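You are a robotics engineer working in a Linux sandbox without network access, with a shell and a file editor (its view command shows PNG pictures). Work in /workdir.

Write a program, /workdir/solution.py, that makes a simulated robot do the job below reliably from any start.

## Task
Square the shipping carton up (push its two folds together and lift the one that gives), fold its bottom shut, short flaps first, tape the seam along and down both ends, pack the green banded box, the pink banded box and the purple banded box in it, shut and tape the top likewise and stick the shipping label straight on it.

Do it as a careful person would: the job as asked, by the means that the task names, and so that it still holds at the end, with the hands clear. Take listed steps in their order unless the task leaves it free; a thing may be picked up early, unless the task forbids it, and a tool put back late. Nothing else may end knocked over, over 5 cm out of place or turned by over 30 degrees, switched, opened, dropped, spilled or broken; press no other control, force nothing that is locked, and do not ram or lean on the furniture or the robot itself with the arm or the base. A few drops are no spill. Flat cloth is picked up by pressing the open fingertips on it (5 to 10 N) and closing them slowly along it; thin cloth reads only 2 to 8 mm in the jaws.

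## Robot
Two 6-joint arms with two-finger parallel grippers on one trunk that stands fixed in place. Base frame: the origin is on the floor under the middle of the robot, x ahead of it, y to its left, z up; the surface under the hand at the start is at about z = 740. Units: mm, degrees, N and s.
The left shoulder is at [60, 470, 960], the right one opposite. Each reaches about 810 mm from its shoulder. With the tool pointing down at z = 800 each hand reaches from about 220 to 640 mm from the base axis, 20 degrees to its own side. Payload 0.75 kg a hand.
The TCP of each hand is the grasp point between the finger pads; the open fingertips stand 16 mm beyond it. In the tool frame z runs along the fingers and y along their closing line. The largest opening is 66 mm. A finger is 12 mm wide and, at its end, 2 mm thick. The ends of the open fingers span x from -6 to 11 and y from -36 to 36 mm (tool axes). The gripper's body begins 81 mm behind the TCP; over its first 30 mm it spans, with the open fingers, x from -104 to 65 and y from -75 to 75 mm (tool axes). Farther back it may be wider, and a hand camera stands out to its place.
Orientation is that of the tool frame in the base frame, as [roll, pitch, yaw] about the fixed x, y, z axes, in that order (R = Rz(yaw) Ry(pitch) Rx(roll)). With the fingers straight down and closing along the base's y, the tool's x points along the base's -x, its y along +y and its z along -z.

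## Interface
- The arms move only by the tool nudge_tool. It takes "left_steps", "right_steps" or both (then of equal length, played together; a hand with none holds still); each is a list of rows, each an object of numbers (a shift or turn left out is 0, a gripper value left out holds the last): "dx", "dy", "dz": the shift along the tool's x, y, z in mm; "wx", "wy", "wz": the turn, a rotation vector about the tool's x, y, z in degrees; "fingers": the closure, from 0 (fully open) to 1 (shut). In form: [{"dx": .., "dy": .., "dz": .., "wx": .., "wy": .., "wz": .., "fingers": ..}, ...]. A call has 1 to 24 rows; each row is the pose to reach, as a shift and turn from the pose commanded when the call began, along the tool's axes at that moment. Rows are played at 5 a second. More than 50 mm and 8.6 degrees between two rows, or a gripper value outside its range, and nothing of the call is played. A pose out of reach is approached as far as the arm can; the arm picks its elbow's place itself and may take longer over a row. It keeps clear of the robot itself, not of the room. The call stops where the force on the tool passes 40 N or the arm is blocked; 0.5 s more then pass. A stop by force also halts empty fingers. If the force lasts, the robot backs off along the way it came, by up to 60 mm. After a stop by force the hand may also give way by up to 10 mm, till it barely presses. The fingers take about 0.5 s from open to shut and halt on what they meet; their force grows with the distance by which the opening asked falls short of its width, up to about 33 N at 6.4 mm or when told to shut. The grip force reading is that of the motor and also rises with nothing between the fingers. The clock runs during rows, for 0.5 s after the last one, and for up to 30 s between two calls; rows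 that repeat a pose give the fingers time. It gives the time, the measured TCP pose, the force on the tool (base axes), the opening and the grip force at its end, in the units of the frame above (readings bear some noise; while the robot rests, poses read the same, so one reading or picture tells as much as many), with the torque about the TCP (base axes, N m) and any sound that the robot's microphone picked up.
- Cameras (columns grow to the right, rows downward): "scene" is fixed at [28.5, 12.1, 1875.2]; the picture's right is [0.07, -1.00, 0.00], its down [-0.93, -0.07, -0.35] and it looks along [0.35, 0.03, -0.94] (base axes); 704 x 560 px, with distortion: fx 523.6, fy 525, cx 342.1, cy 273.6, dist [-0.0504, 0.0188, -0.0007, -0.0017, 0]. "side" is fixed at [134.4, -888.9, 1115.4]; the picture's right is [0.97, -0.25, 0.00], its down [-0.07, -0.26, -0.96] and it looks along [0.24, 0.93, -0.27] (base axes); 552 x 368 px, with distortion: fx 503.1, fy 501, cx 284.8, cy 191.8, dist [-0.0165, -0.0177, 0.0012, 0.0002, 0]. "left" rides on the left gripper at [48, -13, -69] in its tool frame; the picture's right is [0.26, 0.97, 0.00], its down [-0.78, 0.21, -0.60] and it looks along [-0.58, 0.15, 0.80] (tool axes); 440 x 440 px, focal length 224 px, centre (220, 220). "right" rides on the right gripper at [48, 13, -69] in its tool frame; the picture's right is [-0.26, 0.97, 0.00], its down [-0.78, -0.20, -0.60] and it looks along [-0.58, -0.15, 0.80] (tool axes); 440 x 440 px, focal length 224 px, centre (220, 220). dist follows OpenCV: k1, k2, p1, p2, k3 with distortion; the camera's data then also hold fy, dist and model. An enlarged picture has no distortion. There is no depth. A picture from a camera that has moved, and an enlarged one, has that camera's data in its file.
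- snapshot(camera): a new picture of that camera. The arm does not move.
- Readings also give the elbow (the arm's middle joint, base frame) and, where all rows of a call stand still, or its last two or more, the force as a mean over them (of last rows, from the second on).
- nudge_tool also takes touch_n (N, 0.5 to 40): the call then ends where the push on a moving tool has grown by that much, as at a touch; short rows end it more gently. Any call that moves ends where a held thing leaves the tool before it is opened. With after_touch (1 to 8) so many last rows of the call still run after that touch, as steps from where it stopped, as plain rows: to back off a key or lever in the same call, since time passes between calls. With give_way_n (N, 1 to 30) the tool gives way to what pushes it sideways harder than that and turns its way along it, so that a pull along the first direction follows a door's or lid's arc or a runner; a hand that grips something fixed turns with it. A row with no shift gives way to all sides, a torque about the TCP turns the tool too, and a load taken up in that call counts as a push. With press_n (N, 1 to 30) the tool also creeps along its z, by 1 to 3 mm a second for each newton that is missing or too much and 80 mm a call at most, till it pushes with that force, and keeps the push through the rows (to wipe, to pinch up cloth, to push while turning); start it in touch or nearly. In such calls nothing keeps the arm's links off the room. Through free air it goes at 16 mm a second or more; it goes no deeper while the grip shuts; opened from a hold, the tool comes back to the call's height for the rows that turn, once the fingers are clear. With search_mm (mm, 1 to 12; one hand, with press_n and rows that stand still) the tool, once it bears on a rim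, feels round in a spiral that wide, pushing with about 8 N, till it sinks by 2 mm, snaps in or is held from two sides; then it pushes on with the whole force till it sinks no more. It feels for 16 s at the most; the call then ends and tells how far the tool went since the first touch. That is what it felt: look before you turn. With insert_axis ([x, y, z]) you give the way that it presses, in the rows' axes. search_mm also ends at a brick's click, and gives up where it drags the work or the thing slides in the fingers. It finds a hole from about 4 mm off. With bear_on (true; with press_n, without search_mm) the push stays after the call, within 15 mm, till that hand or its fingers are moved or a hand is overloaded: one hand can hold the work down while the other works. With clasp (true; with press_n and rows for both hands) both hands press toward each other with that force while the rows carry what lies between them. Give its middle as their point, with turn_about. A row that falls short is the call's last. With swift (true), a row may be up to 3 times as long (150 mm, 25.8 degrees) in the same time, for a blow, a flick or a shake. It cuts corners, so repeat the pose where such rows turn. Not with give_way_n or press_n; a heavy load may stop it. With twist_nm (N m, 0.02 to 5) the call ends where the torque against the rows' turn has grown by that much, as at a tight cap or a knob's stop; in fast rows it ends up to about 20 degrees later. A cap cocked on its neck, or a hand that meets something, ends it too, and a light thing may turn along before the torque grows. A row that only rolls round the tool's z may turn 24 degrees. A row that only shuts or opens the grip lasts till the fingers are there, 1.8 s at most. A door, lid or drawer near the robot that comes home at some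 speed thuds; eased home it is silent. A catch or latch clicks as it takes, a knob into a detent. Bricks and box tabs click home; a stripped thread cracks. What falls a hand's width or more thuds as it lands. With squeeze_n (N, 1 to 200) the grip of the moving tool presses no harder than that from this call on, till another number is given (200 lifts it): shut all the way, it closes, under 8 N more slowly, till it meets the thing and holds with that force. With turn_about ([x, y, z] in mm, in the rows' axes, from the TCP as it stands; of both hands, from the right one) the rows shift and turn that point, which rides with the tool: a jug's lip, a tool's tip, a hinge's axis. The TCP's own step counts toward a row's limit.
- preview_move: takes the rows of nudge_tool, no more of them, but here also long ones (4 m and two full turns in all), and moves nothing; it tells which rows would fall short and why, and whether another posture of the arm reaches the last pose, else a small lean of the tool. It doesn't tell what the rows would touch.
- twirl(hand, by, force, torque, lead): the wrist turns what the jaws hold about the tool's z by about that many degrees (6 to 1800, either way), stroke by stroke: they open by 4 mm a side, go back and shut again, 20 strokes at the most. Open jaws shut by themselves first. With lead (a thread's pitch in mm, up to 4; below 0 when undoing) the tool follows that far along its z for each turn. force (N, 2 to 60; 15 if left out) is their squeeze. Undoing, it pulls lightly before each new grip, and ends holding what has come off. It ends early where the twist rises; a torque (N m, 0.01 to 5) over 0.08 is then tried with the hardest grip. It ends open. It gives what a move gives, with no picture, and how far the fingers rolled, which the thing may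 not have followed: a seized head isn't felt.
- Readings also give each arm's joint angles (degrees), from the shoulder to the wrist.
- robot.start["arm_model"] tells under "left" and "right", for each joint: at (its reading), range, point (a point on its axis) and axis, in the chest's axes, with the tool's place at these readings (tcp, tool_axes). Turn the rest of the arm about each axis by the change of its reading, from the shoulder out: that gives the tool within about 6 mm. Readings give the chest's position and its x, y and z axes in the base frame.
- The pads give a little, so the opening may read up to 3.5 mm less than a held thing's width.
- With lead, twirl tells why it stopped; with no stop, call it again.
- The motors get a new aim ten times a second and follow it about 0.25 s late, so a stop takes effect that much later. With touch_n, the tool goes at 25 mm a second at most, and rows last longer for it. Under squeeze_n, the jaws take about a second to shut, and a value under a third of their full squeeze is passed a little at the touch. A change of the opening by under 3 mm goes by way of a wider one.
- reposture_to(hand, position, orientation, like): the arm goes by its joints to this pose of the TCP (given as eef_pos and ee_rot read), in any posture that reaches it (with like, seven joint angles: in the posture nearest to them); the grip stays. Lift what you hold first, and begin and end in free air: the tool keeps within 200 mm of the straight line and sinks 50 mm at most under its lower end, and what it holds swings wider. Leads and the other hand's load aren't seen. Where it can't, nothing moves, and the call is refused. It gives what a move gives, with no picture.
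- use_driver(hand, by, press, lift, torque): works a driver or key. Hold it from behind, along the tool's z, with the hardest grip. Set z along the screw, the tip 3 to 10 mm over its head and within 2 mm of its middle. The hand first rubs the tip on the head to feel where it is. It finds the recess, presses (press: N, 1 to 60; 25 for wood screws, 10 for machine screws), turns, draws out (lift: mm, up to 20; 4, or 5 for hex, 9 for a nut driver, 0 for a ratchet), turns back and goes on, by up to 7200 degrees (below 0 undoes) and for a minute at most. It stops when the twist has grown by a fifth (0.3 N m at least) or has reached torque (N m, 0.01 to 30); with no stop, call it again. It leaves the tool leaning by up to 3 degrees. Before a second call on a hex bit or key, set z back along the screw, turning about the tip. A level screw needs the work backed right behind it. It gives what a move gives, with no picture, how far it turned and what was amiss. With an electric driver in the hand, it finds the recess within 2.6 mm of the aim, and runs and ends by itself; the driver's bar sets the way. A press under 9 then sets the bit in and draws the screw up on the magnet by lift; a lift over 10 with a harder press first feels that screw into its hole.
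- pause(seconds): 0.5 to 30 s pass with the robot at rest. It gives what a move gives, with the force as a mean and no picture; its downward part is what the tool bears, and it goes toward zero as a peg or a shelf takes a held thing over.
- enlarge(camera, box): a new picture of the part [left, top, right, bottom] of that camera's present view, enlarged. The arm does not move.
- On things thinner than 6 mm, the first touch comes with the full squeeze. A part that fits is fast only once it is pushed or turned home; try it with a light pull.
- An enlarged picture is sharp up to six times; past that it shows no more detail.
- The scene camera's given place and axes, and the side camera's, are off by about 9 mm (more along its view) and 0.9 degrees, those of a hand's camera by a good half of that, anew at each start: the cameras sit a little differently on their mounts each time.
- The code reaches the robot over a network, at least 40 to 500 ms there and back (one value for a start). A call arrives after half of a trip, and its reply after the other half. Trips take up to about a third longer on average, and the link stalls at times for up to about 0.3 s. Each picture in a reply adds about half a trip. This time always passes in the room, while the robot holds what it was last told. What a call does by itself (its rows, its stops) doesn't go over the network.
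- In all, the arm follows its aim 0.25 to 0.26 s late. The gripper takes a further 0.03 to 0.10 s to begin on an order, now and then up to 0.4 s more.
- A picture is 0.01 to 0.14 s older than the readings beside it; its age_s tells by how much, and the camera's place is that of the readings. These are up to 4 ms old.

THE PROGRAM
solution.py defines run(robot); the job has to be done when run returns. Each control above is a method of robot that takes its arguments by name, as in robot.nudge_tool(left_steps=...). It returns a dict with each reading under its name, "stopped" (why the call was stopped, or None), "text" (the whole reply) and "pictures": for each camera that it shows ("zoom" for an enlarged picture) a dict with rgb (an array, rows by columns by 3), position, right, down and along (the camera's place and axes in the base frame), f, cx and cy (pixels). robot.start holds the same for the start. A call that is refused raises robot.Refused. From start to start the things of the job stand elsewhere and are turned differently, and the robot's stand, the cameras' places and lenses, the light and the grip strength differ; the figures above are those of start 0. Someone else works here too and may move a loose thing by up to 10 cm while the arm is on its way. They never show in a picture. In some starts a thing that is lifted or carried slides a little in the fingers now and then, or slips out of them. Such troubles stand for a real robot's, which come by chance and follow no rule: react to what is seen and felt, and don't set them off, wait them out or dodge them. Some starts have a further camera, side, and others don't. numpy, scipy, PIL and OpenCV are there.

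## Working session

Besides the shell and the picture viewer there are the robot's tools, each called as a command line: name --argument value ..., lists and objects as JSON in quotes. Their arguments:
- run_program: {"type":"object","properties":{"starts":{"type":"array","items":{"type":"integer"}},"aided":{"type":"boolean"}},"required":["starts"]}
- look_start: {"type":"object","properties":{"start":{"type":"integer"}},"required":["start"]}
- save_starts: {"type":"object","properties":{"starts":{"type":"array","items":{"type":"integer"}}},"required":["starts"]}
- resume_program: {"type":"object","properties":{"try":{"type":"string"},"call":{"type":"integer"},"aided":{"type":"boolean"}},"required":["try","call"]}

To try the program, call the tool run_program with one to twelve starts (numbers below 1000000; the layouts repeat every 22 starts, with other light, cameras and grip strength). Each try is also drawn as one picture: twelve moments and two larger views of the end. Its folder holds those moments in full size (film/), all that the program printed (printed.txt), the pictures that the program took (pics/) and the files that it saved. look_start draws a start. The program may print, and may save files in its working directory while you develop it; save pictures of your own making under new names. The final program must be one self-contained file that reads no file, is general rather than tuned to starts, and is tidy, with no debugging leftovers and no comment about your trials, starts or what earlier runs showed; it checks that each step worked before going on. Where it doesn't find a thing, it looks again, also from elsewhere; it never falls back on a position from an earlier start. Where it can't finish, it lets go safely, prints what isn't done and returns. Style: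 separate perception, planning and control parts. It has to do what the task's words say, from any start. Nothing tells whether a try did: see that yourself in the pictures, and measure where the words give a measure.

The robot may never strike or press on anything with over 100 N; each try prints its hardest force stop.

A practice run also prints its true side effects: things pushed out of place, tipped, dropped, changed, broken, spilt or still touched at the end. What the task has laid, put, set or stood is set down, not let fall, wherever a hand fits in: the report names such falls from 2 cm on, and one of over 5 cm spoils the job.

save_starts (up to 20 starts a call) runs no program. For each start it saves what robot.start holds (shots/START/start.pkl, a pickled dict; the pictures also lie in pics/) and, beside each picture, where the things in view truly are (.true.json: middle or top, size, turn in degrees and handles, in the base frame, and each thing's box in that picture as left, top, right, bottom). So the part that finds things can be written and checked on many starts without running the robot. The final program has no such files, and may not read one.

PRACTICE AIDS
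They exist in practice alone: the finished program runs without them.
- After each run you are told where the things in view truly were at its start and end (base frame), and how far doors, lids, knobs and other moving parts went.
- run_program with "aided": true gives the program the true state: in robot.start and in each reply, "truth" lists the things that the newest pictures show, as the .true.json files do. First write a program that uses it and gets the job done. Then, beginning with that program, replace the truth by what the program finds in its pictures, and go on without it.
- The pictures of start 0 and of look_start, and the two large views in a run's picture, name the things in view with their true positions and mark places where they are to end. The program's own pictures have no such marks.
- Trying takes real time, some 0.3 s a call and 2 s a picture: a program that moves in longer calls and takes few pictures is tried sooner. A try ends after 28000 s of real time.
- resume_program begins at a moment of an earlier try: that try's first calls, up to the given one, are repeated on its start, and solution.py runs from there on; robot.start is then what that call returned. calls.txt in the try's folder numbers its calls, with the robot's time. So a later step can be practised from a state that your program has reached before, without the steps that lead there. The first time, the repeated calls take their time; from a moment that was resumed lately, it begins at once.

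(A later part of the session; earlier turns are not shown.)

run_program --starts '[232,233,234,235,236,237,238,239,240,241,242,243]'

```text
start 232: the program ran to its end; ended at 1079 s after 522 calls; force stops 0; side effects: none; picture: runs/087_start232/film.png
truly, at the start (base frame, mm): shipping carton middle [444.0, 110.0, 742.0], turned -97.0 degrees; green banded box middle [433.0, 533.0, 800.0], turned -153.0 degrees; shipping carton inside top [386.0, 117.0, 826.0], turned -97.0 degrees; pink banded box middle [481.0, 445.0, 800.0], turned -151.0 degrees; purple banded box middle [530.0, 358.0, 800.0], turned -149.0 degrees; shipping label middle [417.0, -422.0, 821.0], turned -91.0 degrees; shipping carton back bottom flap middle [319.0, -41.0, 751.0], turned to 0.0 degrees (shut 90.0, open 0.0); shipping carton back wall middle [425.0, -53.0, 751.0], turned to 178.0 degrees (shut 90.0, open 0.0); shipping carton right bottom flap middle [318.0, -79.0, 745.0], turned to -0.0 degrees (shut 90.0, open 0.0); shipping carton right wall middle [420.0, -91.0, 745.0], turned to 2.0 degrees (shut 90.0, open 0.0); shipping carton front bottom flap middle [338.0, 123.0, 742.0], turned to 0.0 degrees (shut 90.0, open 0.0); shipping carton back top flap middle [531.0, -66.0, 751.0], turned to 0.0 degrees (shut 90.0, open 0.0); shipping carton left bottom flap middle [346.0, 160.0, 749.0], turned to 0.0 degrees (shut 90.0, open 0.0); shipping carton left wall middle [448.0, 148.0, 749.0], turned to 2.0 degrees (shut 90.0, open 0.0); red tape gun middle [418.0, -280.0, 775.0], turned 4.0 degrees; shipping carton front top flap middle [550.0, 98.0, 742.0], turned to 0.0 degrees (shut 90.0, open 0.0)
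truly, at the end (base frame, mm): shipping carton middle [394.0, 43.0, 806.0], turned -36.0 degrees; green banded box middle [412.0, -81.0, 801.0], turned -126.0 degrees; shipping carton inside top [345.0, -25.0, 748.0], turned -36.0 degrees; pink banded box middle [279.0, 27.0, 801.0], turned -125.0 degrees; purple banded box middle [345.0, -22.0, 797.0], turned -124.0 degrees; shipping label middle [320.0, -59.0, 873.0], turned 55.0 degrees; shipping carton back top flap middle [326.0, -63.0, 871.0], turned to 90.0 degrees (shut 90.0, open 0.0); label feeder middle [443.0, -423.0, 783.0], turned -91.0 degrees; red tape gun middle [421.0, -269.0, 775.0], turned 3.0 degrees; shipping carton right top flap middle [412.0, -75.0, 867.0], turned to 89.8 degrees (shut 90.0, open 0.0); shipping carton back wall middle [302.0, -97.0, 806.0], turned to 92.3 degrees (shut 90.0, open 0.0); tape gun board middle [434.0, -352.0, 743.0], turned -91.0 degrees; shipping carton left top flap middle [284.0, 21.0, 867.0], turned to 89.8 degrees (shut 90.0, open 0.0); shipping carton front top flap middle [370.0, 9.0, 871.0], turned to 90.1 degrees (shut 90.0, open 0.0); shipping carton right wall middle [447.0, -98.0, 806.0], turned to 87.7 degrees (shut 90.0, open 0.0); shipping carton left wall middle [249.0, 44.0, 806.0], turned to 87.7 degrees (shut 90.0, open 0.0)
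truly, parts that move: shipping carton back bottom flap turns from 90 (shut) to 0 (open) degrees: 0 at the start, 0 to 90.4 on the way, 90 at the end; shipping carton back wall turns from 90 (shut) to 0 (open) degrees: 178 at the start, 45 to 178 on the way, 92.3 at the end; shipping carton right bottom flap turns from 90 (shut) to 0 (open) degrees: -0 at the start, -0 to 150.7 on the way, 89.7 at the end; shipping carton right wall turns from 90 (shut) to 0 (open) degrees: 2 at the start, 2 to 135 on the way, 87.7 at the end; shipping carton front bottom flap turns from 90 (shut) to 0 (open) degrees: 0 at the start, 0 to 90.4 on the way, 90 at the end; shipping carton back top flap turns from 90 (shut) to 0 (open) degrees: 0 at the start, -1.5 to 90.3 on the way, 90 at the end; shipping carton left bottom flap turns from 90 (shut) to 0 (open) degrees: 0 at the start, 0 to 153.8 on the way, 89.7 at the end; shipping carton left wall turns from 90 (shut) to 0 (open) degrees: 2 at the start, 2 to 135 on the way, 87.7 at the end
The carton is packed, taped and labelled.

start 233: the program ran to its end; ended at 1208 s after 533 calls; force stops 0; side effects: none; picture: runs/087_start233/film.png
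truly, at the start (base frame, mm): shipping carton middle [431.0, 100.0, 742.0], turned -100.0 degrees; green banded box middle [519.0, 539.0, 800.0], turned 147.0 degrees; shipping carton inside top [373.0, 110.0, 826.0], turned -100.0 degrees; pink banded box middle [468.0, 452.0, 800.0], turned 149.0 degrees; purple banded box middle [417.0, 366.0, 800.0], turned 151.0 degrees; shipping label middle [390.0, -401.0, 821.0], turned -96.0 degrees; shipping carton back bottom flap middle [296.0, -44.0, 752.0], turned to 0.0 degrees (shut 90.0, open 0.0); shipping carton front bottom flap middle [326.0, 118.0, 742.0], turned to 0.0 degrees (shut 90.0, open 0.0); shipping carton right bottom flap middle [294.0, -82.0, 745.0], turned to -0.0 degrees (shut 90.0, open 0.0); shipping carton left bottom flap middle [336.0, 155.0, 749.0], turned to 0.0 degrees (shut 90.0, open 0.0); shipping carton back wall middle [401.0, -63.0, 752.0], turned to 178.0 degrees (shut 90.0, open 0.0); shipping carton right wall middle [395.0, -100.0, 745.0], turned to 2.0 degrees (shut 90.0, open 0.0); shipping carton left wall middle [437.0, 137.0, 749.0], turned to 2.0 degrees (shut 90.0, open 0.0); shipping carton back top flap middle [506.0, -82.0, 752.0], turned to 0.0 degrees (shut 90.0, open 0.0); shipping carton front top flap middle [535.0, 81.0, 742.0], turned to 0.0 degrees (shut 90.0, open 0.0); shipping carton left top flap middle [538.0, 118.0, 749.0], turned to 0.0 degrees (shut 90.0, open 0.0)
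truly, at the end (base frame, mm): shipping carton middle [402.0, 46.0, 806.0], turned -31.0 degrees; green banded box middle [425.0, -58.0, 801.0], turned -118.0 degrees; shipping carton inside top [358.0, -26.0, 748.0], turned -31.0 degrees; pink banded box middle [282.0, 21.0, 801.0], turned -123.0 degrees; purple banded box middle [351.0, -24.0, 797.0], turned -121.0 degrees; shipping label middle [334.0, -61.0, 873.0], turned 59.0 degrees; label feeder middle [418.0, -404.0, 783.0], turned -95.0 degrees; shipping carton back top flap middle [334.0, -61.0, 871.0], turned to 90.0 degrees (shut 90.0, open 0.0); red tape gun middle [403.0, -258.0, 775.0], turned -1.0 degrees; shipping carton right top flap middle [425.0, -66.0, 867.0], turned to 89.8 degrees (shut 90.0, open 0.0); shipping carton back wall middle [312.0, -97.0, 806.0], turned to 89.2 degrees (shut 90.0, open 0.0); tape gun board middle [413.0, -333.0, 743.0], turned -96.0 degrees; shipping carton left top flap middle [288.0, 16.0, 867.0], turned to 89.8 degrees (shut 90.0, open 0.0); shipping carton front top flap middle [380.0, 10.0, 871.0], turned to 90.0 degrees (shut 90.0, open 0.0); shipping carton right wall middle [461.0, -89.0, 806.0], turned to 90.8 degrees (shut 90.0, open 0.0); goods board middle [468.0, 452.0, 743.0], turned 149.0 degrees
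truly, parts that move: shipping carton back bottom flap turns from 90 (shut) to 0 (open) degrees: 0 at the start, 0 to 90.5 on the way, 90 at the end; shipping carton front bottom flap turns from 90 (shut) to 0 (open) degrees: 0 at the start, 0 to 90.4 on the way, 90 at the end; shipping carton right bottom flap turns from 90 (shut) to 0 (open) degrees: -0 at the start, -0 to 153.2 on the way, 89.7 at the end; shipping carton left bottom flap turns from 90 (shut) to 0 (open) degrees: 0 at the start, 0 to 150.7 on the way, 89.7 at the end; shipping carton back wall turns from 90 (shut) to 0 (open) degrees: 178 at the start, 45 to 178 on the way, 89.2 at the end; shipping carton right wall turns from 90 (shut) to 0 (open) degrees: 2 at the start, 2 to 135 on the way, 90.8 at the end; shipping carton left wall turns from 90 (shut) to 0 (open) degrees: 2 at the start, 2 to 135 on the way, 90.8 at the end; shipping carton back top flap turns from 90 (shut) to 0 (open) degrees: 0 at the start, -1.5 to 90.3 on the way, 90 at the end
The carton is packed, taped and labelled.

start 234: the program ran to its end; ended at 1063 s after 541 calls; force stops 0; side effects: none; picture: runs/087_start234/film.png
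truly, at the start (base frame, mm): shipping carton middle [378.0, 113.0, 742.0], turned -90.0 degrees; green banded box middle [517.0, 448.0, 800.0], turned 81.0 degrees; shipping carton inside top [319.0, 113.0, 826.0], turned -90.0 degrees; pink banded box middle [418.0, 461.0, 800.0], turned 83.0 degrees; purple banded box middle [319.0, 473.0, 800.0], turned 85.0 degrees; shipping label middle [413.0, -417.0, 821.0], turned -90.0 degrees; shipping carton back bottom flap middle [271.0, -52.0, 751.0], turned to 0.0 degrees (shut 90.0, open 0.0); shipping carton front bottom flap middle [271.0, 113.0, 742.0], turned to 0.0 degrees (shut 90.0, open 0.0); shipping carton back wall middle [378.0, -52.0, 751.0], turned to 178.0 degrees (shut 90.0, open 0.0); shipping carton right bottom flap middle [275.0, -90.0, 745.0], turned to -0.0 degrees (shut 90.0, open 0.0); shipping carton left bottom flap middle [275.0, 151.0, 749.0], turned to 0.0 degrees (shut 90.0, open 0.0); shipping carton right wall middle [378.0, -90.0, 745.0], turned to 2.0 degrees (shut 90.0, open 0.0); shipping carton left wall middle [378.0, 150.0, 749.0], turned to 2.0 degrees (shut 90.0, open 0.0); goods board middle [418.0, 461.0, 743.0], turned 83.0 degrees; shipping carton back top flap middle [485.0, -52.0, 751.0], turned to 0.0 degrees (shut 90.0, open 0.0); shipping carton front top flap middle [485.0, 113.0, 742.0], turned to 0.0 degrees (shut 90.0, open 0.0)
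truly, at the end (base frame, mm): shipping carton middle [397.0, 42.0, 806.0], turned -33.0 degrees; green banded box middle [420.0, -64.0, 801.0], turned 60.0 degrees; shipping carton inside top [351.0, -28.0, 748.0], turned -33.0 degrees; pink banded box middle [278.0, 23.0, 801.0], turned 57.0 degrees; purple banded box middle [347.0, -23.0, 797.0], turned 57.0 degrees; shipping label middle [326.0, -60.0, 873.0], turned 57.0 degrees; shipping carton back top flap middle [328.0, -64.0, 871.0], turned to 90.0 degrees (shut 90.0, open 0.0); label feeder middle [439.0, -417.0, 783.0], turned -90.0 degrees; red tape gun middle [417.0, -262.0, 775.0], turned 7.0 degrees; shipping carton right top flap middle [418.0, -72.0, 867.0], turned to 89.8 degrees (shut 90.0, open 0.0); shipping carton back wall middle [305.0, -99.0, 806.0], turned to 90.2 degrees (shut 90.0, open 0.0); tape gun board middle [428.0, -347.0, 743.0], turned -90.0 degrees; shipping carton left top flap middle [284.0, 15.0, 867.0], turned to 89.8 degrees (shut 90.0, open 0.0); goods board middle [418.0, 461.0, 743.0], turned 83.0 degrees; shipping carton front top flap middle [374.0, 7.0, 871.0], turned to 90.1 degrees (shut 90.0, open 0.0); shipping carton right wall middle [453.0, -95.0, 806.0], turned to 89.8 degrees (shut 90.0, open 0.0)
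truly, parts that move: shipping carton back bottom flap turns from 90 (shut) to 0 (open) degrees: 0 at the start, 0 to 90.6 on the way, 90 at the end; shipping carton front bottom flap turns from 90 (shut) to 0 (open) degrees: 0 at the start, 0 to 90.6 on the way, 90 at the end; shipping carton back wall turns from 90 (shut) to 0 (open) degrees: 178 at the start, 45 to 178 on the way, 90.2 at the end; shipping carton right bottom flap turns from 90 (shut) to 0 (open) degrees: -0 at the start, -0 to 153.6 on the way, 89.7 at the end; shipping carton left bottom flap turns from 90 (shut) to 0 (open) degrees: 0 at the start, 0 to 153 on the way, 89.7 at the end; shipping carton right wall turns from 90 (shut) to 0 (open) degrees: 2 at the start, 2 to 135 on the way, 89.8 at the end; shipping carton left wall turns from 90 (shut) to 0 (open) degrees: 2 at the start, 2 to 135 on the way, 89.7 at the end; shipping carton back top flap turns from 90 (shut) to 0 (open) degrees: 0 at the start, -1.5 to 90.3 on the way, 90 at the end
The carton is packed, taped and labelled.

start 235: the program ran to its end; ended at 1168 s after 566 calls; force stops 0; side effects: none; picture: runs/087_start235/film.png
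truly, at the start (base frame, mm): shipping carton middle [378.0, 113.0, 742.0], turned -90.0 degrees; green banded box middle [487.0, 317.0, 800.0], turned -14.0 degrees; shipping carton inside top [319.0, 113.0, 826.0], turned -90.0 degrees; pink banded box middle [507.0, 415.0, 800.0], turned -12.0 degrees; purple banded box middle [527.0, 513.0, 800.0], turned -10.0 degrees; shipping label middle [413.0, -417.0, 821.0], turned -90.0 degrees; shipping carton back wall middle [378.0, -52.0, 751.0], turned to 178.0 degrees (shut 90.0, open 0.0); shipping carton back bottom flap middle [271.0, -52.0, 751.0], turned to 0.0 degrees (shut 90.0, open 0.0); shipping carton right wall middle [378.0, -90.0, 745.0], turned to 2.0 degrees (shut 90.0, open 0.0); shipping carton right bottom flap middle [275.0, -90.0, 745.0], turned to -0.0 degrees (shut 90.0, open 0.0); shipping carton back top flap middle [485.0, -52.0, 751.0], turned to 0.0 degrees (shut 90.0, open 0.0); shipping carton front bottom flap middle [271.0, 113.0, 742.0], turned to 0.0 degrees (shut 90.0, open 0.0); shipping carton left wall middle [378.0, 150.0, 749.0], turned to 2.0 degrees (shut 90.0, open 0.0); shipping carton left bottom flap middle [275.0, 151.0, 749.0], turned to 0.0 degrees (shut 90.0, open 0.0); shipping carton front top flap middle [485.0, 113.0, 742.0], turned to 0.0 degrees (shut 90.0, open 0.0); shipping carton left top flap middle [481.0, 150.0, 749.0], turned to 0.0 degrees (shut 90.0, open 0.0)
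truly, at the end (base frame, mm): shipping carton middle [403.0, 39.0, 806.0], turned -34.0 degrees; green banded box middle [425.0, -76.0, 801.0], turned 57.0 degrees; shipping carton inside top [355.0, -30.0, 748.0], turned -34.0 degrees; pink banded box middle [286.0, 26.0, 801.0], turned 57.0 degrees; purple banded box middle [353.0, -30.0, 797.0], turned 57.0 degrees; shipping label middle [329.0, -64.0, 873.0], turned 56.0 degrees; shipping carton back top flap middle [333.0, -67.0, 871.0], turned to 90.0 degrees (shut 90.0, open 0.0); label feeder middle [439.0, -417.0, 783.0], turned -90.0 degrees; shipping carton right top flap middle [422.0, -76.0, 867.0], turned to 89.8 degrees (shut 90.0, open 0.0); red tape gun middle [430.0, -259.0, 775.0], turned 6.0 degrees; shipping carton back wall middle [309.0, -101.0, 806.0], turned to 90.7 degrees (shut 90.0, open 0.0); tape gun board middle [428.0, -347.0, 743.0], turned -90.0 degrees; shipping carton left top flap middle [290.0, 14.0, 867.0], turned to 89.8 degrees (shut 90.0, open 0.0); shipping carton front top flap middle [379.0, 4.0, 871.0], turned to 90.1 degrees (shut 90.0, open 0.0); shipping carton right wall middle [457.0, -100.0, 806.0], turned to 89.3 degrees (shut 90.0, open 0.0); goods board middle [507.0, 415.0, 743.0], turned -12.0 degrees
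truly, parts that move: shipping carton back wall turns from 90 (shut) to 0 (open) degrees: 178 at the start, 45 to 178 on the way, 90.7 at the end; shipping carton back bottom flap turns from 90 (shut) to 0 (open) degrees: 0 at the start, 0 to 90.5 on the way, 90 at the end; shipping carton right wall turns from 90 (shut) to 0 (open) degrees: 2 at the start, 2 to 135 on the way, 89.3 at the end; shipping carton right bottom flap turns from 90 (shut) to 0 (open) degrees: -0 at the start, -1.2 to 154 on the way, 89.7 at the end; shipping carton back top flap turns from 90 (shut) to 0 (open) degrees: 0 at the start, -1.5 to 90.3 on the way, 90 at the end; shipping carton front bottom flap turns from 90 (shut) to 0 (open) degrees: 0 at the start, 0 to 90.5 on the way, 90 at the end; shipping carton left wall turns from 90 (shut) to 0 (open) degrees: 2 at the start, 2 to 135 on the way, 89.3 at the end; shipping carton left bottom flap turns from 90 (shut) to 0 (open) degrees: 0 at the start, -1 to 154.6 on the way, 89.7 at the end
The carton is packed, taped and labelled.

start 236: the program ran to its end; ended at 1020 s after 539 calls; force stops 0; side effects: none; picture: runs/087_start236/film.png
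truly, at the start (base frame, mm): shipping carton middle [441.0, 123.0, 742.0], turned -87.0 degrees; green banded box middle [622.0, 494.0, 800.0], turned 109.0 degrees; shipping carton inside top [383.0, 120.0, 826.0], turned -87.0 degrees; pink banded box middle [529.0, 458.0, 800.0], turned 111.0 degrees; purple banded box middle [436.0, 422.0, 800.0], turned 113.0 degrees; shipping label middle [454.0, -413.0, 821.0], turned -92.0 degrees; shipping carton back bottom flap middle [345.0, -48.0, 751.0], turned to 0.0 degrees (shut 90.0, open 0.0); shipping carton right bottom flap middle [351.0, -85.0, 745.0], turned to -0.0 degrees (shut 90.0, open 0.0); shipping carton front bottom flap middle [335.0, 117.0, 742.0], turned to 0.0 degrees (shut 90.0, open 0.0); shipping carton left bottom flap middle [337.0, 155.0, 749.0], turned to 0.0 degrees (shut 90.0, open 0.0); shipping carton back wall middle [451.0, -42.0, 751.0], turned to 178.0 degrees (shut 90.0, open 0.0); shipping carton right wall middle [453.0, -79.0, 745.0], turned to 2.0 degrees (shut 90.0, open 0.0); shipping carton left wall middle [439.0, 160.0, 749.0], turned to 2.0 degrees (shut 90.0, open 0.0); shipping carton back top flap middle [557.0, -36.0, 751.0], turned to 0.0 degrees (shut 90.0, open 0.0); shipping carton right top flap middle [556.0, -73.0, 745.0], turned to -0.0 degrees (shut 90.0, open 0.0); shipping carton front top flap middle [548.0, 129.0, 742.0], turned to 0.0 degrees (shut 90.0, open 0.0)
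truly, at the end (base frame, mm): shipping carton middle [396.0, 45.0, 806.0], turned -34.0 degrees; green banded box middle [419.0, -65.0, 801.0], turned -123.0 degrees; shipping carton inside top [349.0, -25.0, 748.0], turned -34.0 degrees; pink banded box middle [280.0, 22.0, 801.0], turned -123.0 degrees; purple banded box middle [347.0, -23.0, 797.0], turned -123.0 degrees; shipping label middle [322.0, -56.0, 873.0], turned 57.0 degrees; shipping carton back top flap middle [326.0, -60.0, 871.0], turned to 89.9 degrees (shut 90.0, open 0.0); shipping carton right top flap middle [416.0, -69.0, 867.0], turned to 89.8 degrees (shut 90.0, open 0.0); shipping carton back wall middle [302.0, -95.0, 806.0], turned to 89.9 degrees (shut 90.0, open 0.0); label feeder middle [481.0, -413.0, 783.0], turned -92.0 degrees; red tape gun middle [461.0, -259.0, 775.0], turned 5.0 degrees; shipping carton left top flap middle [282.0, 19.0, 867.0], turned to 89.8 degrees (shut 90.0, open 0.0); tape gun board middle [472.0, -343.0, 743.0], turned -92.0 degrees; shipping carton front top flap middle [373.0, 11.0, 871.0], turned to 90.1 degrees (shut 90.0, open 0.0); shipping carton right wall middle [451.0, -92.0, 806.0], turned to 90.1 degrees (shut 90.0, open 0.0); shipping carton left wall middle [247.0, 42.0, 806.0], turned to 90.1 degrees (shut 90.0, open 0.0)
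truly, parts that move: shipping carton back bottom flap turns from 90 (shut) to 0 (open) degrees: 0 at the start, -0.1 to 90.4 on the way, 90 at the end; shipping carton right bottom flap turns from 90 (shut) to 0 (open) degrees: -0 at the start, -0 to 151 on the way, 89.7 at the end; shipping carton front bottom flap turns from 90 (shut) to 0 (open) degrees: 0 at the start, -0.3 to 90.4 on the way, 90 at the end; shipping carton left bottom flap turns from 90 (shut) to 0 (open) degrees: 0 at the start, 0 to 146.3 on the way, 89.7 at the end; shipping carton back wall turns from 90 (shut) to 0 (open) degrees: 178 at the start, 45 to 178 on the way, 89.9 at the end; shipping carton right wall turns from 90 (shut) to 0 (open) degrees: 2 at the start, 2 to 135 on the way, 90.1 at the end; shipping carton left wall turns from 90 (shut) to 0 (open) degrees: 2 at the start, 2 to 135 on the way, 90.1 at the end; shipping carton back top flap turns from 90 (shut) to 0 (open) degrees: 0 at the start, -1.5 to 90.3 on the way, 89.9 at the end
The carton is packed, taped and labelled.

start 237: the program ran to its end; ended at 1028 s after 530 calls; force stops 0; side effects: none; picture: runs/087_start237/film.png
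truly, at the start (base frame, mm): shipping carton middle [361.0, 95.0, 742.0], turned -85.0 degrees; green banded box middle [473.0, 508.0, 800.0], turned -172.0 degrees; shipping carton inside top [302.0, 90.0, 826.0], turned -85.0 degrees; pink banded box middle [491.0, 410.0, 800.0], turned -170.0 degrees; purple banded box middle [509.0, 311.0, 800.0], turned -168.0 degrees; shipping label middle [413.0, -406.0, 821.0], turned -86.0 degrees; shipping carton back wall middle [375.0, -69.0, 751.0], turned to 178.0 degrees (shut 90.0, open 0.0); shipping carton back bottom flap middle [269.0, -79.0, 751.0], turned to 0.0 degrees (shut 90.0, open 0.0); shipping carton right wall middle [378.0, -107.0, 745.0], turned to 2.0 degrees (shut 90.0, open 0.0); shipping carton back top flap middle [481.0, -60.0, 751.0], turned to 0.0 degrees (shut 90.0, open 0.0); shipping carton right bottom flap middle [276.0, -116.0, 745.0], turned to -0.0 degrees (shut 90.0, open 0.0); shipping carton left wall middle [357.0, 132.0, 749.0], turned to 2.0 degrees (shut 90.0, open 0.0); shipping carton front bottom flap middle [254.0, 86.0, 742.0], turned to 0.0 degrees (shut 90.0, open 0.0); shipping carton left bottom flap middle [255.0, 123.0, 749.0], turned to 0.0 degrees (shut 90.0, open 0.0); shipping carton front top flap middle [467.0, 104.0, 742.0], turned to 0.0 degrees (shut 90.0, open 0.0); shipping carton left top flap middle [460.0, 141.0, 749.0], turned to 0.0 degrees (shut 90.0, open 0.0)
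truly, at the end (base frame, mm): shipping carton middle [401.0, 44.0, 806.0], turned -33.0 degrees; green banded box middle [430.0, -68.0, 801.0], turned -124.0 degrees; shipping carton inside top [354.0, -27.0, 748.0], turned -33.0 degrees; pink banded box middle [284.0, 22.0, 801.0], turned -123.0 degrees; purple banded box middle [348.0, -27.0, 797.0], turned -122.0 degrees; shipping label middle [331.0, -63.0, 873.0], turned 57.0 degrees; shipping carton back top flap middle [332.0, -63.0, 871.0], turned to 89.9 degrees (shut 90.0, open 0.0); label feeder middle [440.0, -404.0, 783.0], turned -86.0 degrees; red tape gun middle [409.0, -258.0, 775.0], turned 9.0 degrees; shipping carton right top flap middle [421.0, -71.0, 867.0], turned to 89.8 degrees (shut 90.0, open 0.0); shipping carton back wall middle [309.0, -98.0, 806.0], turned to 90.4 degrees (shut 90.0, open 0.0); tape gun board middle [423.0, -335.0, 743.0], turned -86.0 degrees; shipping carton left top flap middle [288.0, 17.0, 867.0], turned to 89.8 degrees (shut 90.0, open 0.0); shipping carton front top flap middle [378.0, 9.0, 871.0], turned to 90.1 degrees (shut 90.0, open 0.0); shipping carton right wall middle [456.0, -94.0, 806.0], turned to 89.6 degrees (shut 90.0, open 0.0); goods board middle [491.0, 410.0, 743.0], turned -170.0 degrees
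truly, parts that move: shipping carton back wall turns from 90 (shut) to 0 (open) degrees: 178 at the start, 45 to 178 on the way, 90.4 at the end; shipping carton back bottom flap turns from 90 (shut) to 0 (open) degrees: 0 at the start, 0 to 90.6 on the way, 90 at the end; shipping carton right wall turns from 90 (shut) to 0 (open) degrees: 2 at the start, 2 to 135 on the way, 89.6 at the end; shipping carton back top flap turns from 90 (shut) to 0 (open) degrees: 0 at the start, -1.5 to 90.3 on the way, 89.9 at the end; shipping carton right bottom flap turns from 90 (shut) to 0 (open) degrees: -0 at the start, -0 to 148.3 on the way, 89.7 at the end; shipping carton left wall turns from 90 (shut) to 0 (open) degrees: 2 at the start, 2 to 135 on the way, 89.6 at the end; shipping carton front bottom flap turns from 90 (shut) to 0 (open) degrees: 0 at the start, 0 to 90.5 on the way, 90 at the end; shipping carton left bottom flap turns from 90 (shut) to 0 (open) degrees: 0 at the start, 0 to 155.4 on the way, 89.7 at the end
The carton is packed, taped and labelled.

start 238: the program ran to its end; ended at 1153 s after 513 calls; force stops 0; side effects: none; picture: runs/087_start238/film.png
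truly, at the start (base frame, mm): shipping carton middle [370.0, 98.0, 742.0], turned -74.0 degrees; green banded box middle [461.0, 396.0, 800.0], turned -100.0 degrees; shipping carton inside top [314.0, 82.0, 826.0], turned -74.0 degrees; pink banded box middle [560.0, 382.0, 800.0], turned -98.0 degrees; purple banded box middle [659.0, 368.0, 800.0], turned -96.0 degrees; shipping label middle [411.0, -421.0, 821.0], turned -90.0 degrees; shipping carton back bottom flap middle [313.0, -90.0, 751.0], turned to -0.0 degrees (shut 90.0, open 0.0); shipping carton back wall middle [415.0, -60.0, 751.0], turned to 178.0 degrees (shut 90.0, open 0.0); shipping carton front bottom flap middle [267.0, 69.0, 742.0], turned to 0.0 degrees (shut 90.0, open 0.0); shipping carton back top flap middle [518.0, -31.0, 751.0], turned to 0.0 degrees (shut 90.0, open 0.0); shipping carton left bottom flap middle [261.0, 106.0, 749.0], turned to 0.0 degrees (shut 90.0, open 0.0); shipping carton left wall middle [360.0, 134.0, 749.0], turned to 2.0 degrees (shut 90.0, open 0.0); red tape gun middle [409.0, -279.0, 775.0], turned 5.0 degrees; shipping carton front top flap middle [472.0, 127.0, 742.0], turned to 0.0 degrees (shut 90.0, open 0.0); shipping carton left top flap middle [458.0, 162.0, 749.0], turned to 0.0 degrees (shut 90.0, open 0.0); goods board middle [560.0, 382.0, 743.0], turned -98.0 degrees
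truly, at the end (base frame, mm): shipping carton middle [399.0, 37.0, 806.0], turned -31.0 degrees; green banded box middle [427.0, -70.0, 801.0], turned 61.0 degrees; shipping carton inside top [355.0, -35.0, 748.0], turned -31.0 degrees; pink banded box middle [279.0, 9.0, 801.0], turned 58.0 degrees; purple banded box middle [354.0, -37.0, 797.0], turned 58.0 degrees; shipping label middle [329.0, -67.0, 873.0], turned 60.0 degrees; shipping carton back top flap middle [328.0, -68.0, 871.0], turned to 89.9 degrees (shut 90.0, open 0.0); label feeder middle [440.0, -421.0, 783.0], turned -90.0 degrees; red tape gun middle [415.0, -269.0, 775.0], turned 6.0 degrees; shipping carton right top flap middle [421.0, -74.0, 867.0], turned to 89.8 degrees (shut 90.0, open 0.0); shipping carton back wall middle [306.0, -104.0, 806.0], turned to 88.0 degrees (shut 90.0, open 0.0); tape gun board middle [428.0, -351.0, 743.0], turned -89.0 degrees; shipping carton left top flap middle [283.0, 6.0, 867.0], turned to 89.8 degrees (shut 90.0, open 0.0); shipping carton front top flap middle [377.0, 1.0, 871.0], turned to 90.1 degrees (shut 90.0, open 0.0); shipping carton right wall middle [456.0, -97.0, 806.0], turned to 92.0 degrees (shut 90.0, open 0.0); shipping carton left wall middle [248.0, 29.0, 806.0], turned to 92.0 degrees (shut 90.0, open 0.0)
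truly, parts that move: shipping carton back bottom flap turns from 90 (shut) to 0 (open) degrees: -0 at the start, -0.1 to 90.5 on the way, 90 at the end; shipping carton back wall turns from 90 (shut) to 0 (open) degrees: 178 at the start, 45 to 178 on the way, 88 at the end; shipping carton front bottom flap turns from 90 (shut) to 0 (open) degrees: 0 at the start, 0 to 90.4 on the way, 90 at the end; shipping carton back top flap turns from 90 (shut) to 0 (open) degrees: 0 at the start, -1.5 to 90.3 on the way, 89.9 at the end; shipping carton left bottom flap turns from 90 (shut) to 0 (open) degrees: 0 at the start, 0 to 153.8 on the way, 89.7 at the end; shipping carton left wall turns from 90 (shut) to 0 (open) degrees: 2 at the start, 2 to 135 on the way, 92 at the end; shipping carton front top flap turns from 90 (shut) to 0 (open) degrees: 0 at the start, -0.1 to 90.3 on the way, 90.1 at the end; shipping carton left top flap turns from 90 (shut) to 0 (open) degrees: 0 at the start, 0 to 99.3 on the way, 89.8 at the end
The carton is packed, taped and labelled.

start 239: the program ran to its end; ended at 1054 s after 538 calls; force stops 0; side effects: none; picture: runs/087_start239/film.png
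truly, at the start (base frame, mm): shipping carton middle [378.0, 113.0, 742.0], turned -90.0 degrees; green banded box middle [526.0, 365.0, 800.0], turned -25.0 degrees; shipping carton inside top [319.0, 113.0, 826.0], turned -90.0 degrees; pink banded box middle [566.0, 457.0, 800.0], turned -23.0 degrees; purple banded box middle [606.0, 549.0, 800.0], turned -21.0 degrees; shipping label middle [413.0, -417.0, 821.0], turned -90.0 degrees; shipping carton back bottom flap middle [271.0, -52.0, 751.0], turned to 0.0 degrees (shut 90.0, open 0.0); shipping carton back wall middle [378.0, -52.0, 751.0], turned to 178.0 degrees (shut 90.0, open 0.0); shipping carton right bottom flap middle [275.0, -90.0, 745.0], turned to -0.0 degrees (shut 90.0, open 0.0); shipping carton front bottom flap middle [271.0, 113.0, 742.0], turned to 0.0 degrees (shut 90.0, open 0.0); shipping carton right wall middle [378.0, -90.0, 745.0], turned to 2.0 degrees (shut 90.0, open 0.0); shipping carton left bottom flap middle [275.0, 151.0, 749.0], turned to 0.0 degrees (shut 90.0, open 0.0); shipping carton left wall middle [378.0, 150.0, 749.0], turned to 2.0 degrees (shut 90.0, open 0.0); shipping carton back top flap middle [485.0, -52.0, 751.0], turned to 0.0 degrees (shut 90.0, open 0.0); shipping carton front top flap middle [485.0, 113.0, 742.0], turned to 0.0 degrees (shut 90.0, open 0.0); shipping carton left top flap middle [481.0, 150.0, 749.0], turned to 0.0 degrees (shut 90.0, open 0.0)
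truly, at the end (base frame, mm): shipping carton middle [396.0, 39.0, 806.0], turned -32.0 degrees; green banded box middle [423.0, -70.0, 801.0], turned 59.0 degrees; shipping carton inside top [351.0, -32.0, 748.0], turned -32.0 degrees; pink banded box middle [281.0, 13.0, 801.0], turned 58.0 degrees; purple banded box middle [349.0, -28.0, 797.0], turned 57.0 degrees; shipping label middle [327.0, -66.0, 873.0], turned 58.0 degrees; shipping carton back top flap middle [328.0, -67.0, 871.0], turned to 90.0 degrees (shut 90.0, open 0.0); label feeder middle [440.0, -417.0, 783.0], turned -90.0 degrees; red tape gun middle [414.0, -264.0, 775.0], turned 6.0 degrees; shipping carton right top flap middle [418.0, -75.0, 867.0], turned to 89.8 degrees (shut 90.0, open 0.0); shipping carton back wall middle [305.0, -103.0, 806.0], turned to 90.0 degrees (shut 90.0, open 0.0); tape gun board middle [429.0, -347.0, 743.0], turned -90.0 degrees; shipping carton left top flap middle [283.0, 11.0, 867.0], turned to 89.8 degrees (shut 90.0, open 0.0); shipping carton front top flap middle [373.0, 4.0, 871.0], turned to 90.1 degrees (shut 90.0, open 0.0); shipping carton right wall middle [453.0, -97.0, 806.0], turned to 90.0 degrees (shut 90.0, open 0.0); shipping carton left wall middle [248.0, 34.0, 806.0], turned to 90.0 degrees (shut 90.0, open 0.0)
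truly, parts that move: shipping carton back bottom flap turns from 90 (shut) to 0 (open) degrees: 0 at the start, 0 to 90.4 on the way, 90 at the end; shipping carton back wall turns from 90 (shut) to 0 (open) degrees: 178 at the start, 45 to 178 on the way, 90 at the end; shipping carton right bottom flap turns from 90 (shut) to 0 (open) degrees: -0 at the start, -0 to 150.9 on the way, 89.7 at the end; shipping carton front bottom flap turns from 90 (shut) to 0 (open) degrees: 0 at the start, 0 to 90.4 on the way, 90 at the end; shipping carton right wall turns from 90 (shut) to 0 (open) degrees: 2 at the start, 2 to 135 on the way, 90 at the end; shipping carton left bottom flap turns from 90 (shut) to 0 (open) degrees: 0 at the start, 0 to 144.9 on the way, 89.7 at the end; shipping carton left wall turns from 90 (shut) to 0 (open) degrees: 2 at the start, 2 to 135 on the way, 90 at the end; shipping carton back top flap turns from 90 (shut) to 0 (open) degrees: 0 at the start, -1.5 to 90.3 on the way, 90 at the end
The carton is packed, taped and labelled.

start 240: the program ran to its end; ended at 1027 s after 529 calls; force stops 0; side effects: none; picture: runs/087_start240/film.png
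truly, at the start (base frame, mm): shipping carton middle [412.0, 102.0, 742.0], turned -80.0 degrees; green banded box middle [566.0, 355.0, 800.0], turned 83.0 degrees; shipping carton inside top [354.0, 92.0, 826.0], turned -80.0 degrees; pink banded box middle [466.0, 363.0, 800.0], turned 85.0 degrees; purple banded box middle [366.0, 372.0, 800.0], turned 87.0 degrees; shipping label middle [433.0, -405.0, 821.0], turned -76.0 degrees; shipping carton back bottom flap middle [336.0, -79.0, 752.0], turned to 0.0 degrees (shut 90.0, open 0.0); shipping carton front bottom flap middle [307.0, 83.0, 742.0], turned to 0.0 degrees (shut 90.0, open 0.0); shipping carton left bottom flap middle [304.0, 121.0, 749.0], turned to 0.0 degrees (shut 90.0, open 0.0); shipping carton right bottom flap middle [347.0, -115.0, 745.0], turned to -0.0 degrees (shut 90.0, open 0.0); shipping carton back wall middle [441.0, -60.0, 752.0], turned to 178.0 degrees (shut 90.0, open 0.0); shipping carton left wall middle [405.0, 139.0, 749.0], turned to 2.0 degrees (shut 90.0, open 0.0); shipping carton back top flap middle [546.0, -41.0, 752.0], turned to 0.0 degrees (shut 90.0, open 0.0); red tape gun middle [397.0, -268.0, 775.0], turned 19.0 degrees; shipping carton front top flap middle [517.0, 121.0, 742.0], turned to 0.0 degrees (shut 90.0, open 0.0); shipping carton left top flap middle [506.0, 158.0, 749.0], turned to 0.0 degrees (shut 90.0, open 0.0)
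truly, at the end (base frame, mm): shipping carton middle [403.0, 44.0, 806.0], turned -34.0 degrees; green banded box middle [425.0, -70.0, 801.0], turned -123.0 degrees; shipping carton inside top [356.0, -26.0, 748.0], turned -34.0 degrees; pink banded box middle [288.0, 19.0, 801.0], turned -123.0 degrees; purple banded box middle [354.0, -27.0, 797.0], turned -124.0 degrees; shipping label middle [332.0, -60.0, 873.0], turned 57.0 degrees; shipping carton back top flap middle [334.0, -62.0, 871.0], turned to 90.0 degrees (shut 90.0, open 0.0); red tape gun middle [408.0, -251.0, 775.0], turned 11.0 degrees; label feeder middle [458.0, -399.0, 783.0], turned -76.0 degrees; shipping carton right top flap middle [423.0, -71.0, 867.0], turned to 89.8 degrees (shut 90.0, open 0.0); shipping carton back wall middle [310.0, -97.0, 806.0], turned to 90.5 degrees (shut 90.0, open 0.0); tape gun board middle [430.0, -333.0, 743.0], turned -76.0 degrees; shipping carton left top flap middle [290.0, 18.0, 867.0], turned to 89.8 degrees (shut 90.0, open 0.0); goods board middle [466.0, 363.0, 743.0], turned 85.0 degrees; shipping carton front top flap middle [379.0, 9.0, 871.0], turned to 90.1 degrees (shut 90.0, open 0.0); shipping carton right wall middle [458.0, -94.0, 806.0], turned to 89.5 degrees (shut 90.0, open 0.0)
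truly, parts that move: shipping carton back bottom flap turns from 90 (shut) to 0 (open) degrees: 0 at the start, -1.5 to 90.4 on the way, 90 at the end; shipping carton front bottom flap turns from 90 (shut) to 0 (open) degrees: 0 at the start, -1.5 to 90.4 on the way, 90 at the end; shipping carton left bottom flap turns from 90 (shut) to 0 (open) degrees: 0 at the start, 0 to 147.3 on the way, 89.7 at the end; shipping carton right bottom flap turns from 90 (shut) to 0 (open) degrees: -0 at the start, -0 to 151.8 on the way, 89.7 at the end; shipping carton back wall turns from 90 (shut) to 0 (open) degrees: 178 at the start, 45 to 178 on the way, 90.5 at the end; shipping carton left wall turns from 90 (shut) to 0 (open) degrees: 2 at the start, 2 to 135 on the way, 89.5 at the end; shipping carton back top flap turns from 90 (shut) to 0 (open) degrees: 0 at the start, -1.5 to 90.3 on the way, 90 at the end; shipping carton front top flap turns from 90 (shut) to 0 (open) degrees: 0 at the start, -1.3 to 90.3 on the way, 90.1 at the end
The carton is packed, taped and labelled.

start 241: the program ran to its end; ended at 1204 s after 521 calls; force stops 0; side effects: parcel is still touched; picture: runs/087_start241/film.png
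truly, at the start (base frame, mm): green banded box middle [623.0, 498.0, 800.0], turned 111.0 degrees; shipping carton inside top [364.0, 149.0, 826.0], turned -100.0 degrees; pink banded box middle [531.0, 458.0, 800.0], turned 113.0 degrees; purple banded box middle [439.0, 419.0, 800.0], turned 115.0 degrees; shipping label middle [409.0, -405.0, 821.0], turned -92.0 degrees; shipping carton back wall middle [395.0, -24.0, 751.0], turned to 178.0 degrees (shut 90.0, open 0.0); shipping carton back bottom flap middle [290.0, -6.0, 751.0], turned to 0.0 degrees (shut 90.0, open 0.0); shipping carton right wall middle [388.0, -61.0, 745.0], turned to 2.0 degrees (shut 90.0, open 0.0); shipping carton right bottom flap middle [287.0, -44.0, 745.0], turned to -0.0 degrees (shut 90.0, open 0.0); shipping carton back top flap middle [500.0, -42.0, 751.0], turned to 0.0 degrees (shut 90.0, open 0.0); shipping carton front bottom flap middle [317.0, 157.0, 742.0], turned to 0.0 degrees (shut 90.0, open 0.0); shipping carton left wall middle [429.0, 176.0, 749.0], turned to 2.0 degrees (shut 90.0, open 0.0); shipping carton left bottom flap middle [327.0, 193.0, 749.0], turned to 0.0 degrees (shut 90.0, open 0.0); shipping carton front top flap middle [527.0, 121.0, 742.0], turned to 0.0 degrees (shut 90.0, open 0.0); shipping carton left top flap middle [530.0, 159.0, 749.0], turned to 0.0 degrees (shut 90.0, open 0.0); red tape gun middle [413.0, -263.0, 775.0], turned 3.0 degrees
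truly, at the end (base frame, mm): shipping carton middle [258.0, -104.0, 892.0], turned -46.0 degrees; green banded box middle [623.0, 498.0, 800.0], turned 111.0 degrees; shipping carton inside top [318.0, -44.0, 949.0], turned -46.0 degrees; pink banded box middle [531.0, 458.0, 800.0], turned 113.0 degrees; purple banded box middle [439.0, 419.0, 800.0], turned 115.0 degrees; shipping label middle [410.0, -407.0, 821.0], turned -92.0 degrees; shipping carton front bottom flap middle [256.0, -102.0, 998.0], turned to -1.5 degrees (shut 90.0, open 0.0); shipping carton right bottom flap middle [377.0, -103.0, 954.0], turned to 88.8 degrees (shut 90.0, open 0.0); shipping carton right wall middle [405.0, -135.0, 894.0], turned to 87.7 degrees (shut 90.0, open 0.0); shipping carton back bottom flap middle [362.0, -10.0, 985.0], turned to 44.7 degrees (shut 90.0, open 0.0); shipping carton left bottom flap middle [264.0, 10.0, 947.0], turned to 93.5 degrees (shut 90.0, open 0.0); label feeder middle [436.0, -407.0, 783.0], turned -92.0 degrees; red tape gun middle [417.0, -258.0, 775.0], turned 4.0 degrees; shipping carton left wall middle [237.0, 40.0, 888.0], turned to 87.7 degrees (shut 90.0, open 0.0); shipping carton right top flap middle [406.0, -137.0, 791.0], turned to 0.5 degrees (shut 90.0, open 0.0); tape gun board middle [427.0, -337.0, 743.0], turned -92.0 degrees
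truly, parts that move: shipping carton back wall turns from 90 (shut) to 0 (open) degrees: 178 at the start, 45 to 178 on the way, 92.3 at the end; shipping carton back bottom flap turns from 90 (shut) to 0 (open) degrees: 0 at the start, 0 to 77.2 on the way, 44.7 at the end; shipping carton right wall turns from 90 (shut) to 0 (open) degrees: 2 at the start, 2 to 135 on the way, 87.7 at the end; shipping carton right bottom flap turns from 90 (shut) to 0 (open) degrees: -0 at the start, -0 to 147.7 on the way, 88.8 at the end; shipping carton back top flap turns from 90 (shut) to 0 (open) degrees: 0 at the start, -2.2 to 7.2 on the way, 1.6 at the end; shipping carton front bottom flap turns from 90 (shut) to 0 (open) degrees: 0 at the start, -8.2 to 17.1 on the way, -1.5 at the end; shipping carton left wall turns from 90 (shut) to 0 (open) degrees: 2 at the start, 2 to 135 on the way, 87.7 at the end; shipping carton left bottom flap turns from 90 (shut) to 0 (open) degrees: 0 at the start, 0 to 155 on the way, 93.5 at the end
Setback: the tape does not take
Setback: the tape does not take
Setback: the tape does not take
Setback: the tape does not take
Setback: the tape does not take
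Stopped while taping the bottom: the tape does not take.
Not done: taping the bottom; turning the carton over; packing the green banded box; packing the pink banded box; packing the purple banded box; folding the top shut; taping the top; sticking the label on.

start 242: the program ran to its end; ended at 1311 s after 540 calls; force stops 0; side effects: none; picture: runs/087_start242/film.png
truly, at the start (base frame, mm): green banded box middle [474.0, 476.0, 800.0], turned -113.0 degrees; shipping carton inside top [291.0, 90.0, 826.0], turned -53.0 degrees; pink banded box middle [567.0, 440.0, 800.0], turned -111.0 degrees; purple banded box middle [660.0, 404.0, 800.0], turned -109.0 degrees; shipping label middle [406.0, -404.0, 821.0], turned -88.0 degrees; shipping carton back bottom flap middle [352.0, -71.0, 751.0], turned to 0.0 degrees (shut 90.0, open 0.0); shipping carton front bottom flap middle [253.0, 61.0, 742.0], turned to 0.0 degrees (shut 90.0, open 0.0); shipping carton left bottom flap middle [234.0, 93.0, 749.0], turned to 0.0 degrees (shut 90.0, open 0.0); goods board middle [567.0, 440.0, 743.0], turned -111.0 degrees; shipping carton right bottom flap middle [377.0, -99.0, 745.0], turned to -0.0 degrees (shut 90.0, open 0.0); shipping carton back wall middle [437.0, -7.0, 751.0], turned to 178.0 degrees (shut 90.0, open 0.0); shipping carton left wall middle [316.0, 155.0, 749.0], turned to 2.0 degrees (shut 90.0, open 0.0); shipping carton right wall middle [460.0, -38.0, 745.0], turned to 2.0 degrees (shut 90.0, open 0.0); shipping carton left top flap middle [398.0, 216.0, 749.0], turned to 0.0 degrees (shut 90.0, open 0.0); shipping carton front top flap middle [424.0, 189.0, 742.0], turned to 0.0 degrees (shut 90.0, open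 0.0); shipping carton back top flap middle [522.0, 57.0, 751.0], turned to 0.0 degrees (shut 90.0, open 0.0)
truly, at the end (base frame, mm): shipping carton middle [397.0, 41.0, 806.0], turned -36.0 degrees; green banded box middle [418.0, -71.0, 801.0], turned -124.0 degrees; shipping carton inside top [348.0, -27.0, 748.0], turned -36.0 degrees; pink banded box middle [278.0, 28.0, 801.0], turned -123.0 degrees; purple banded box middle [349.0, -22.0, 797.0], turned -125.0 degrees; shipping label middle [325.0, -61.0, 873.0], turned 55.0 degrees; label feeder middle [434.0, -403.0, 783.0], turned -88.0 degrees; shipping carton back top flap middle [328.0, -65.0, 871.0], turned to 90.0 degrees (shut 90.0, open 0.0); red tape gun middle [403.0, -249.0, 775.0], turned 8.0 degrees; shipping carton right top flap middle [414.0, -77.0, 867.0], turned to 89.8 degrees (shut 90.0, open 0.0); shipping carton back wall middle [304.0, -99.0, 806.0], turned to 92.3 degrees (shut 90.0, open 0.0); tape gun board middle [419.0, -333.0, 743.0], turned -88.0 degrees; shipping carton left top flap middle [286.0, 19.0, 867.0], turned to 89.8 degrees (shut 90.0, open 0.0); shipping carton right wall middle [449.0, -100.0, 806.0], turned to 87.7 degrees (shut 90.0, open 0.0); shipping carton front top flap middle [372.0, 7.0, 871.0], turned to 90.0 degrees (shut 90.0, open 0.0); shipping carton left wall middle [251.0, 42.0, 806.0], turned to 87.7 degrees (shut 90.0, open 0.0)
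truly, parts that move: shipping carton back bottom flap turns from 90 (shut) to 0 (open) degrees: 0 at the start, -1.5 to 90.4 on the way, 90 at the end; shipping carton front bottom flap turns from 90 (shut) to 0 (open) degrees: 0 at the start, -1.5 to 90.4 on the way, 90 at the end; shipping carton left bottom flap turns from 90 (shut) to 0 (open) degrees: 0 at the start, 0 to 151.6 on the way, 89.7 at the end; shipping carton right bottom flap turns from 90 (shut) to 0 (open) degrees: -0 at the start, -0 to 153.1 on the way, 89.7 at the end; shipping carton back wall turns from 90 (shut) to 0 (open) degrees: 178 at the start, 45 to 178 on the way, 92.3 at the end; shipping carton left wall turns from 90 (shut) to 0 (open) degrees: 2 at the start, 2 to 135 on the way, 87.7 at the end; shipping carton right wall turns from 90 (shut) to 0 (open) degrees: 2 at the start, 2 to 135 on the way, 87.7 at the end; shipping carton left top flap turns from 90 (shut) to 0 (open) degrees: 0 at the start, 0 to 100.7 on the way, 89.8 at the end
The carton is packed, taped and labelled.

start 243: the program ran to its end; ended at 1160 s after 545 calls; force stops 0; side effects: none; picture: runs/087_start243/film.png
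truly, at the start (base frame, mm): green banded box middle [399.0, 466.0, 800.0], turned -107.0 degrees; shipping carton inside top [419.0, 113.0, 826.0], turned -90.0 degrees; pink banded box middle [496.0, 440.0, 800.0], turned -105.0 degrees; purple banded box middle [593.0, 414.0, 800.0], turned -103.0 degrees; shipping label middle [513.0, -417.0, 821.0], turned -90.0 degrees; shipping carton back bottom flap middle [371.0, -52.0, 751.0], turned to 0.0 degrees (shut 90.0, open 0.0); shipping carton right bottom flap middle [375.0, -90.0, 745.0], turned to -0.0 degrees (shut 90.0, open 0.0); shipping carton front bottom flap middle [371.0, 113.0, 742.0], turned to 0.0 degrees (shut 90.0, open 0.0); shipping carton left bottom flap middle [375.0, 151.0, 749.0], turned to 0.0 degrees (shut 90.0, open 0.0); shipping carton back wall middle [478.0, -52.0, 751.0], turned to 178.0 degrees (shut 90.0, open 0.0); shipping carton right wall middle [478.0, -90.0, 745.0], turned to 2.0 degrees (shut 90.0, open 0.0); shipping carton left wall middle [478.0, 151.0, 749.0], turned to 2.0 degrees (shut 90.0, open 0.0); shipping carton back top flap middle [585.0, -52.0, 751.0], turned to 0.0 degrees (shut 90.0, open 0.0); shipping carton front top flap middle [585.0, 113.0, 742.0], turned to 0.0 degrees (shut 90.0, open 0.0); shipping carton left top flap middle [581.0, 151.0, 749.0], turned to 0.0 degrees (shut 90.0, open 0.0)
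truly, at the end (base frame, mm): shipping carton middle [400.0, 48.0, 806.0], turned -33.0 degrees; green banded box middle [422.0, -57.0, 801.0], turned -121.0 degrees; shipping carton inside top [354.0, -22.0, 748.0], turned -33.0 degrees; pink banded box middle [279.0, 27.0, 801.0], turned -124.0 degrees; purple banded box middle [348.0, -22.0, 797.0], turned -123.0 degrees; shipping label middle [331.0, -56.0, 873.0], turned 57.0 degrees; shipping carton back top flap middle [329.0, -56.0, 871.0], turned to 89.9 degrees (shut 90.0, open 0.0); shipping carton right top flap middle [421.0, -65.0, 867.0], turned to 89.8 degrees (shut 90.0, open 0.0); shipping carton back wall middle [306.0, -92.0, 806.0], turned to 89.3 degrees (shut 90.0, open 0.0); shipping carton left top flap middle [286.0, 22.0, 867.0], turned to 89.8 degrees (shut 90.0, open 0.0); shipping carton front top flap middle [377.0, 13.0, 871.0], turned to 90.1 degrees (shut 90.0, open 0.0); label feeder middle [539.0, -417.0, 783.0], turned -90.0 degrees; red tape gun middle [516.0, -267.0, 775.0], turned 5.0 degrees; shipping carton right wall middle [455.0, -88.0, 806.0], turned to 90.7 degrees (shut 90.0, open 0.0); shipping carton left wall middle [251.0, 45.0, 806.0], turned to 90.7 degrees (shut 90.0, open 0.0); tape gun board middle [528.0, -347.0, 743.0], turned -90.0 degrees
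truly, parts that move: shipping carton back bottom flap turns from 90 (shut) to 0 (open) degrees: 0 at the start, 0 to 90.4 on the way, 90 at the end; shipping carton right bottom flap turns from 90 (shut) to 0 (open) degrees: -0 at the start, -0 to 149.4 on the way, 89.7 at the end; shipping carton front bottom flap turns from 90 (shut) to 0 (open) degrees: 0 at the start, 0 to 90.4 on the way, 90 at the end; shipping carton left bottom flap turns from 90 (shut) to 0 (open) degrees: 0 at the start, 0 to 148.6 on the way, 89.7 at the end; shipping carton back wall turns from 90 (shut) to 0 (open) degrees: 178 at the start, 45 to 178 on the way, 89.3 at the end; shipping carton right wall turns from 90 (shut) to 0 (open) degrees: 2 at the start, 2 to 135 on the way, 90.7 at the end; shipping carton left wall turns from 90 (shut) to 0 (open) degrees: 2 at the start, 2 to 135 on the way, 90.7 at the end; shipping carton back top flap turns from 90 (shut) to 0 (open) degrees: 0 at the start, -1.5 to 90.3 on the way, 89.9 at the end
The carton is packed, taped and labelled.
```

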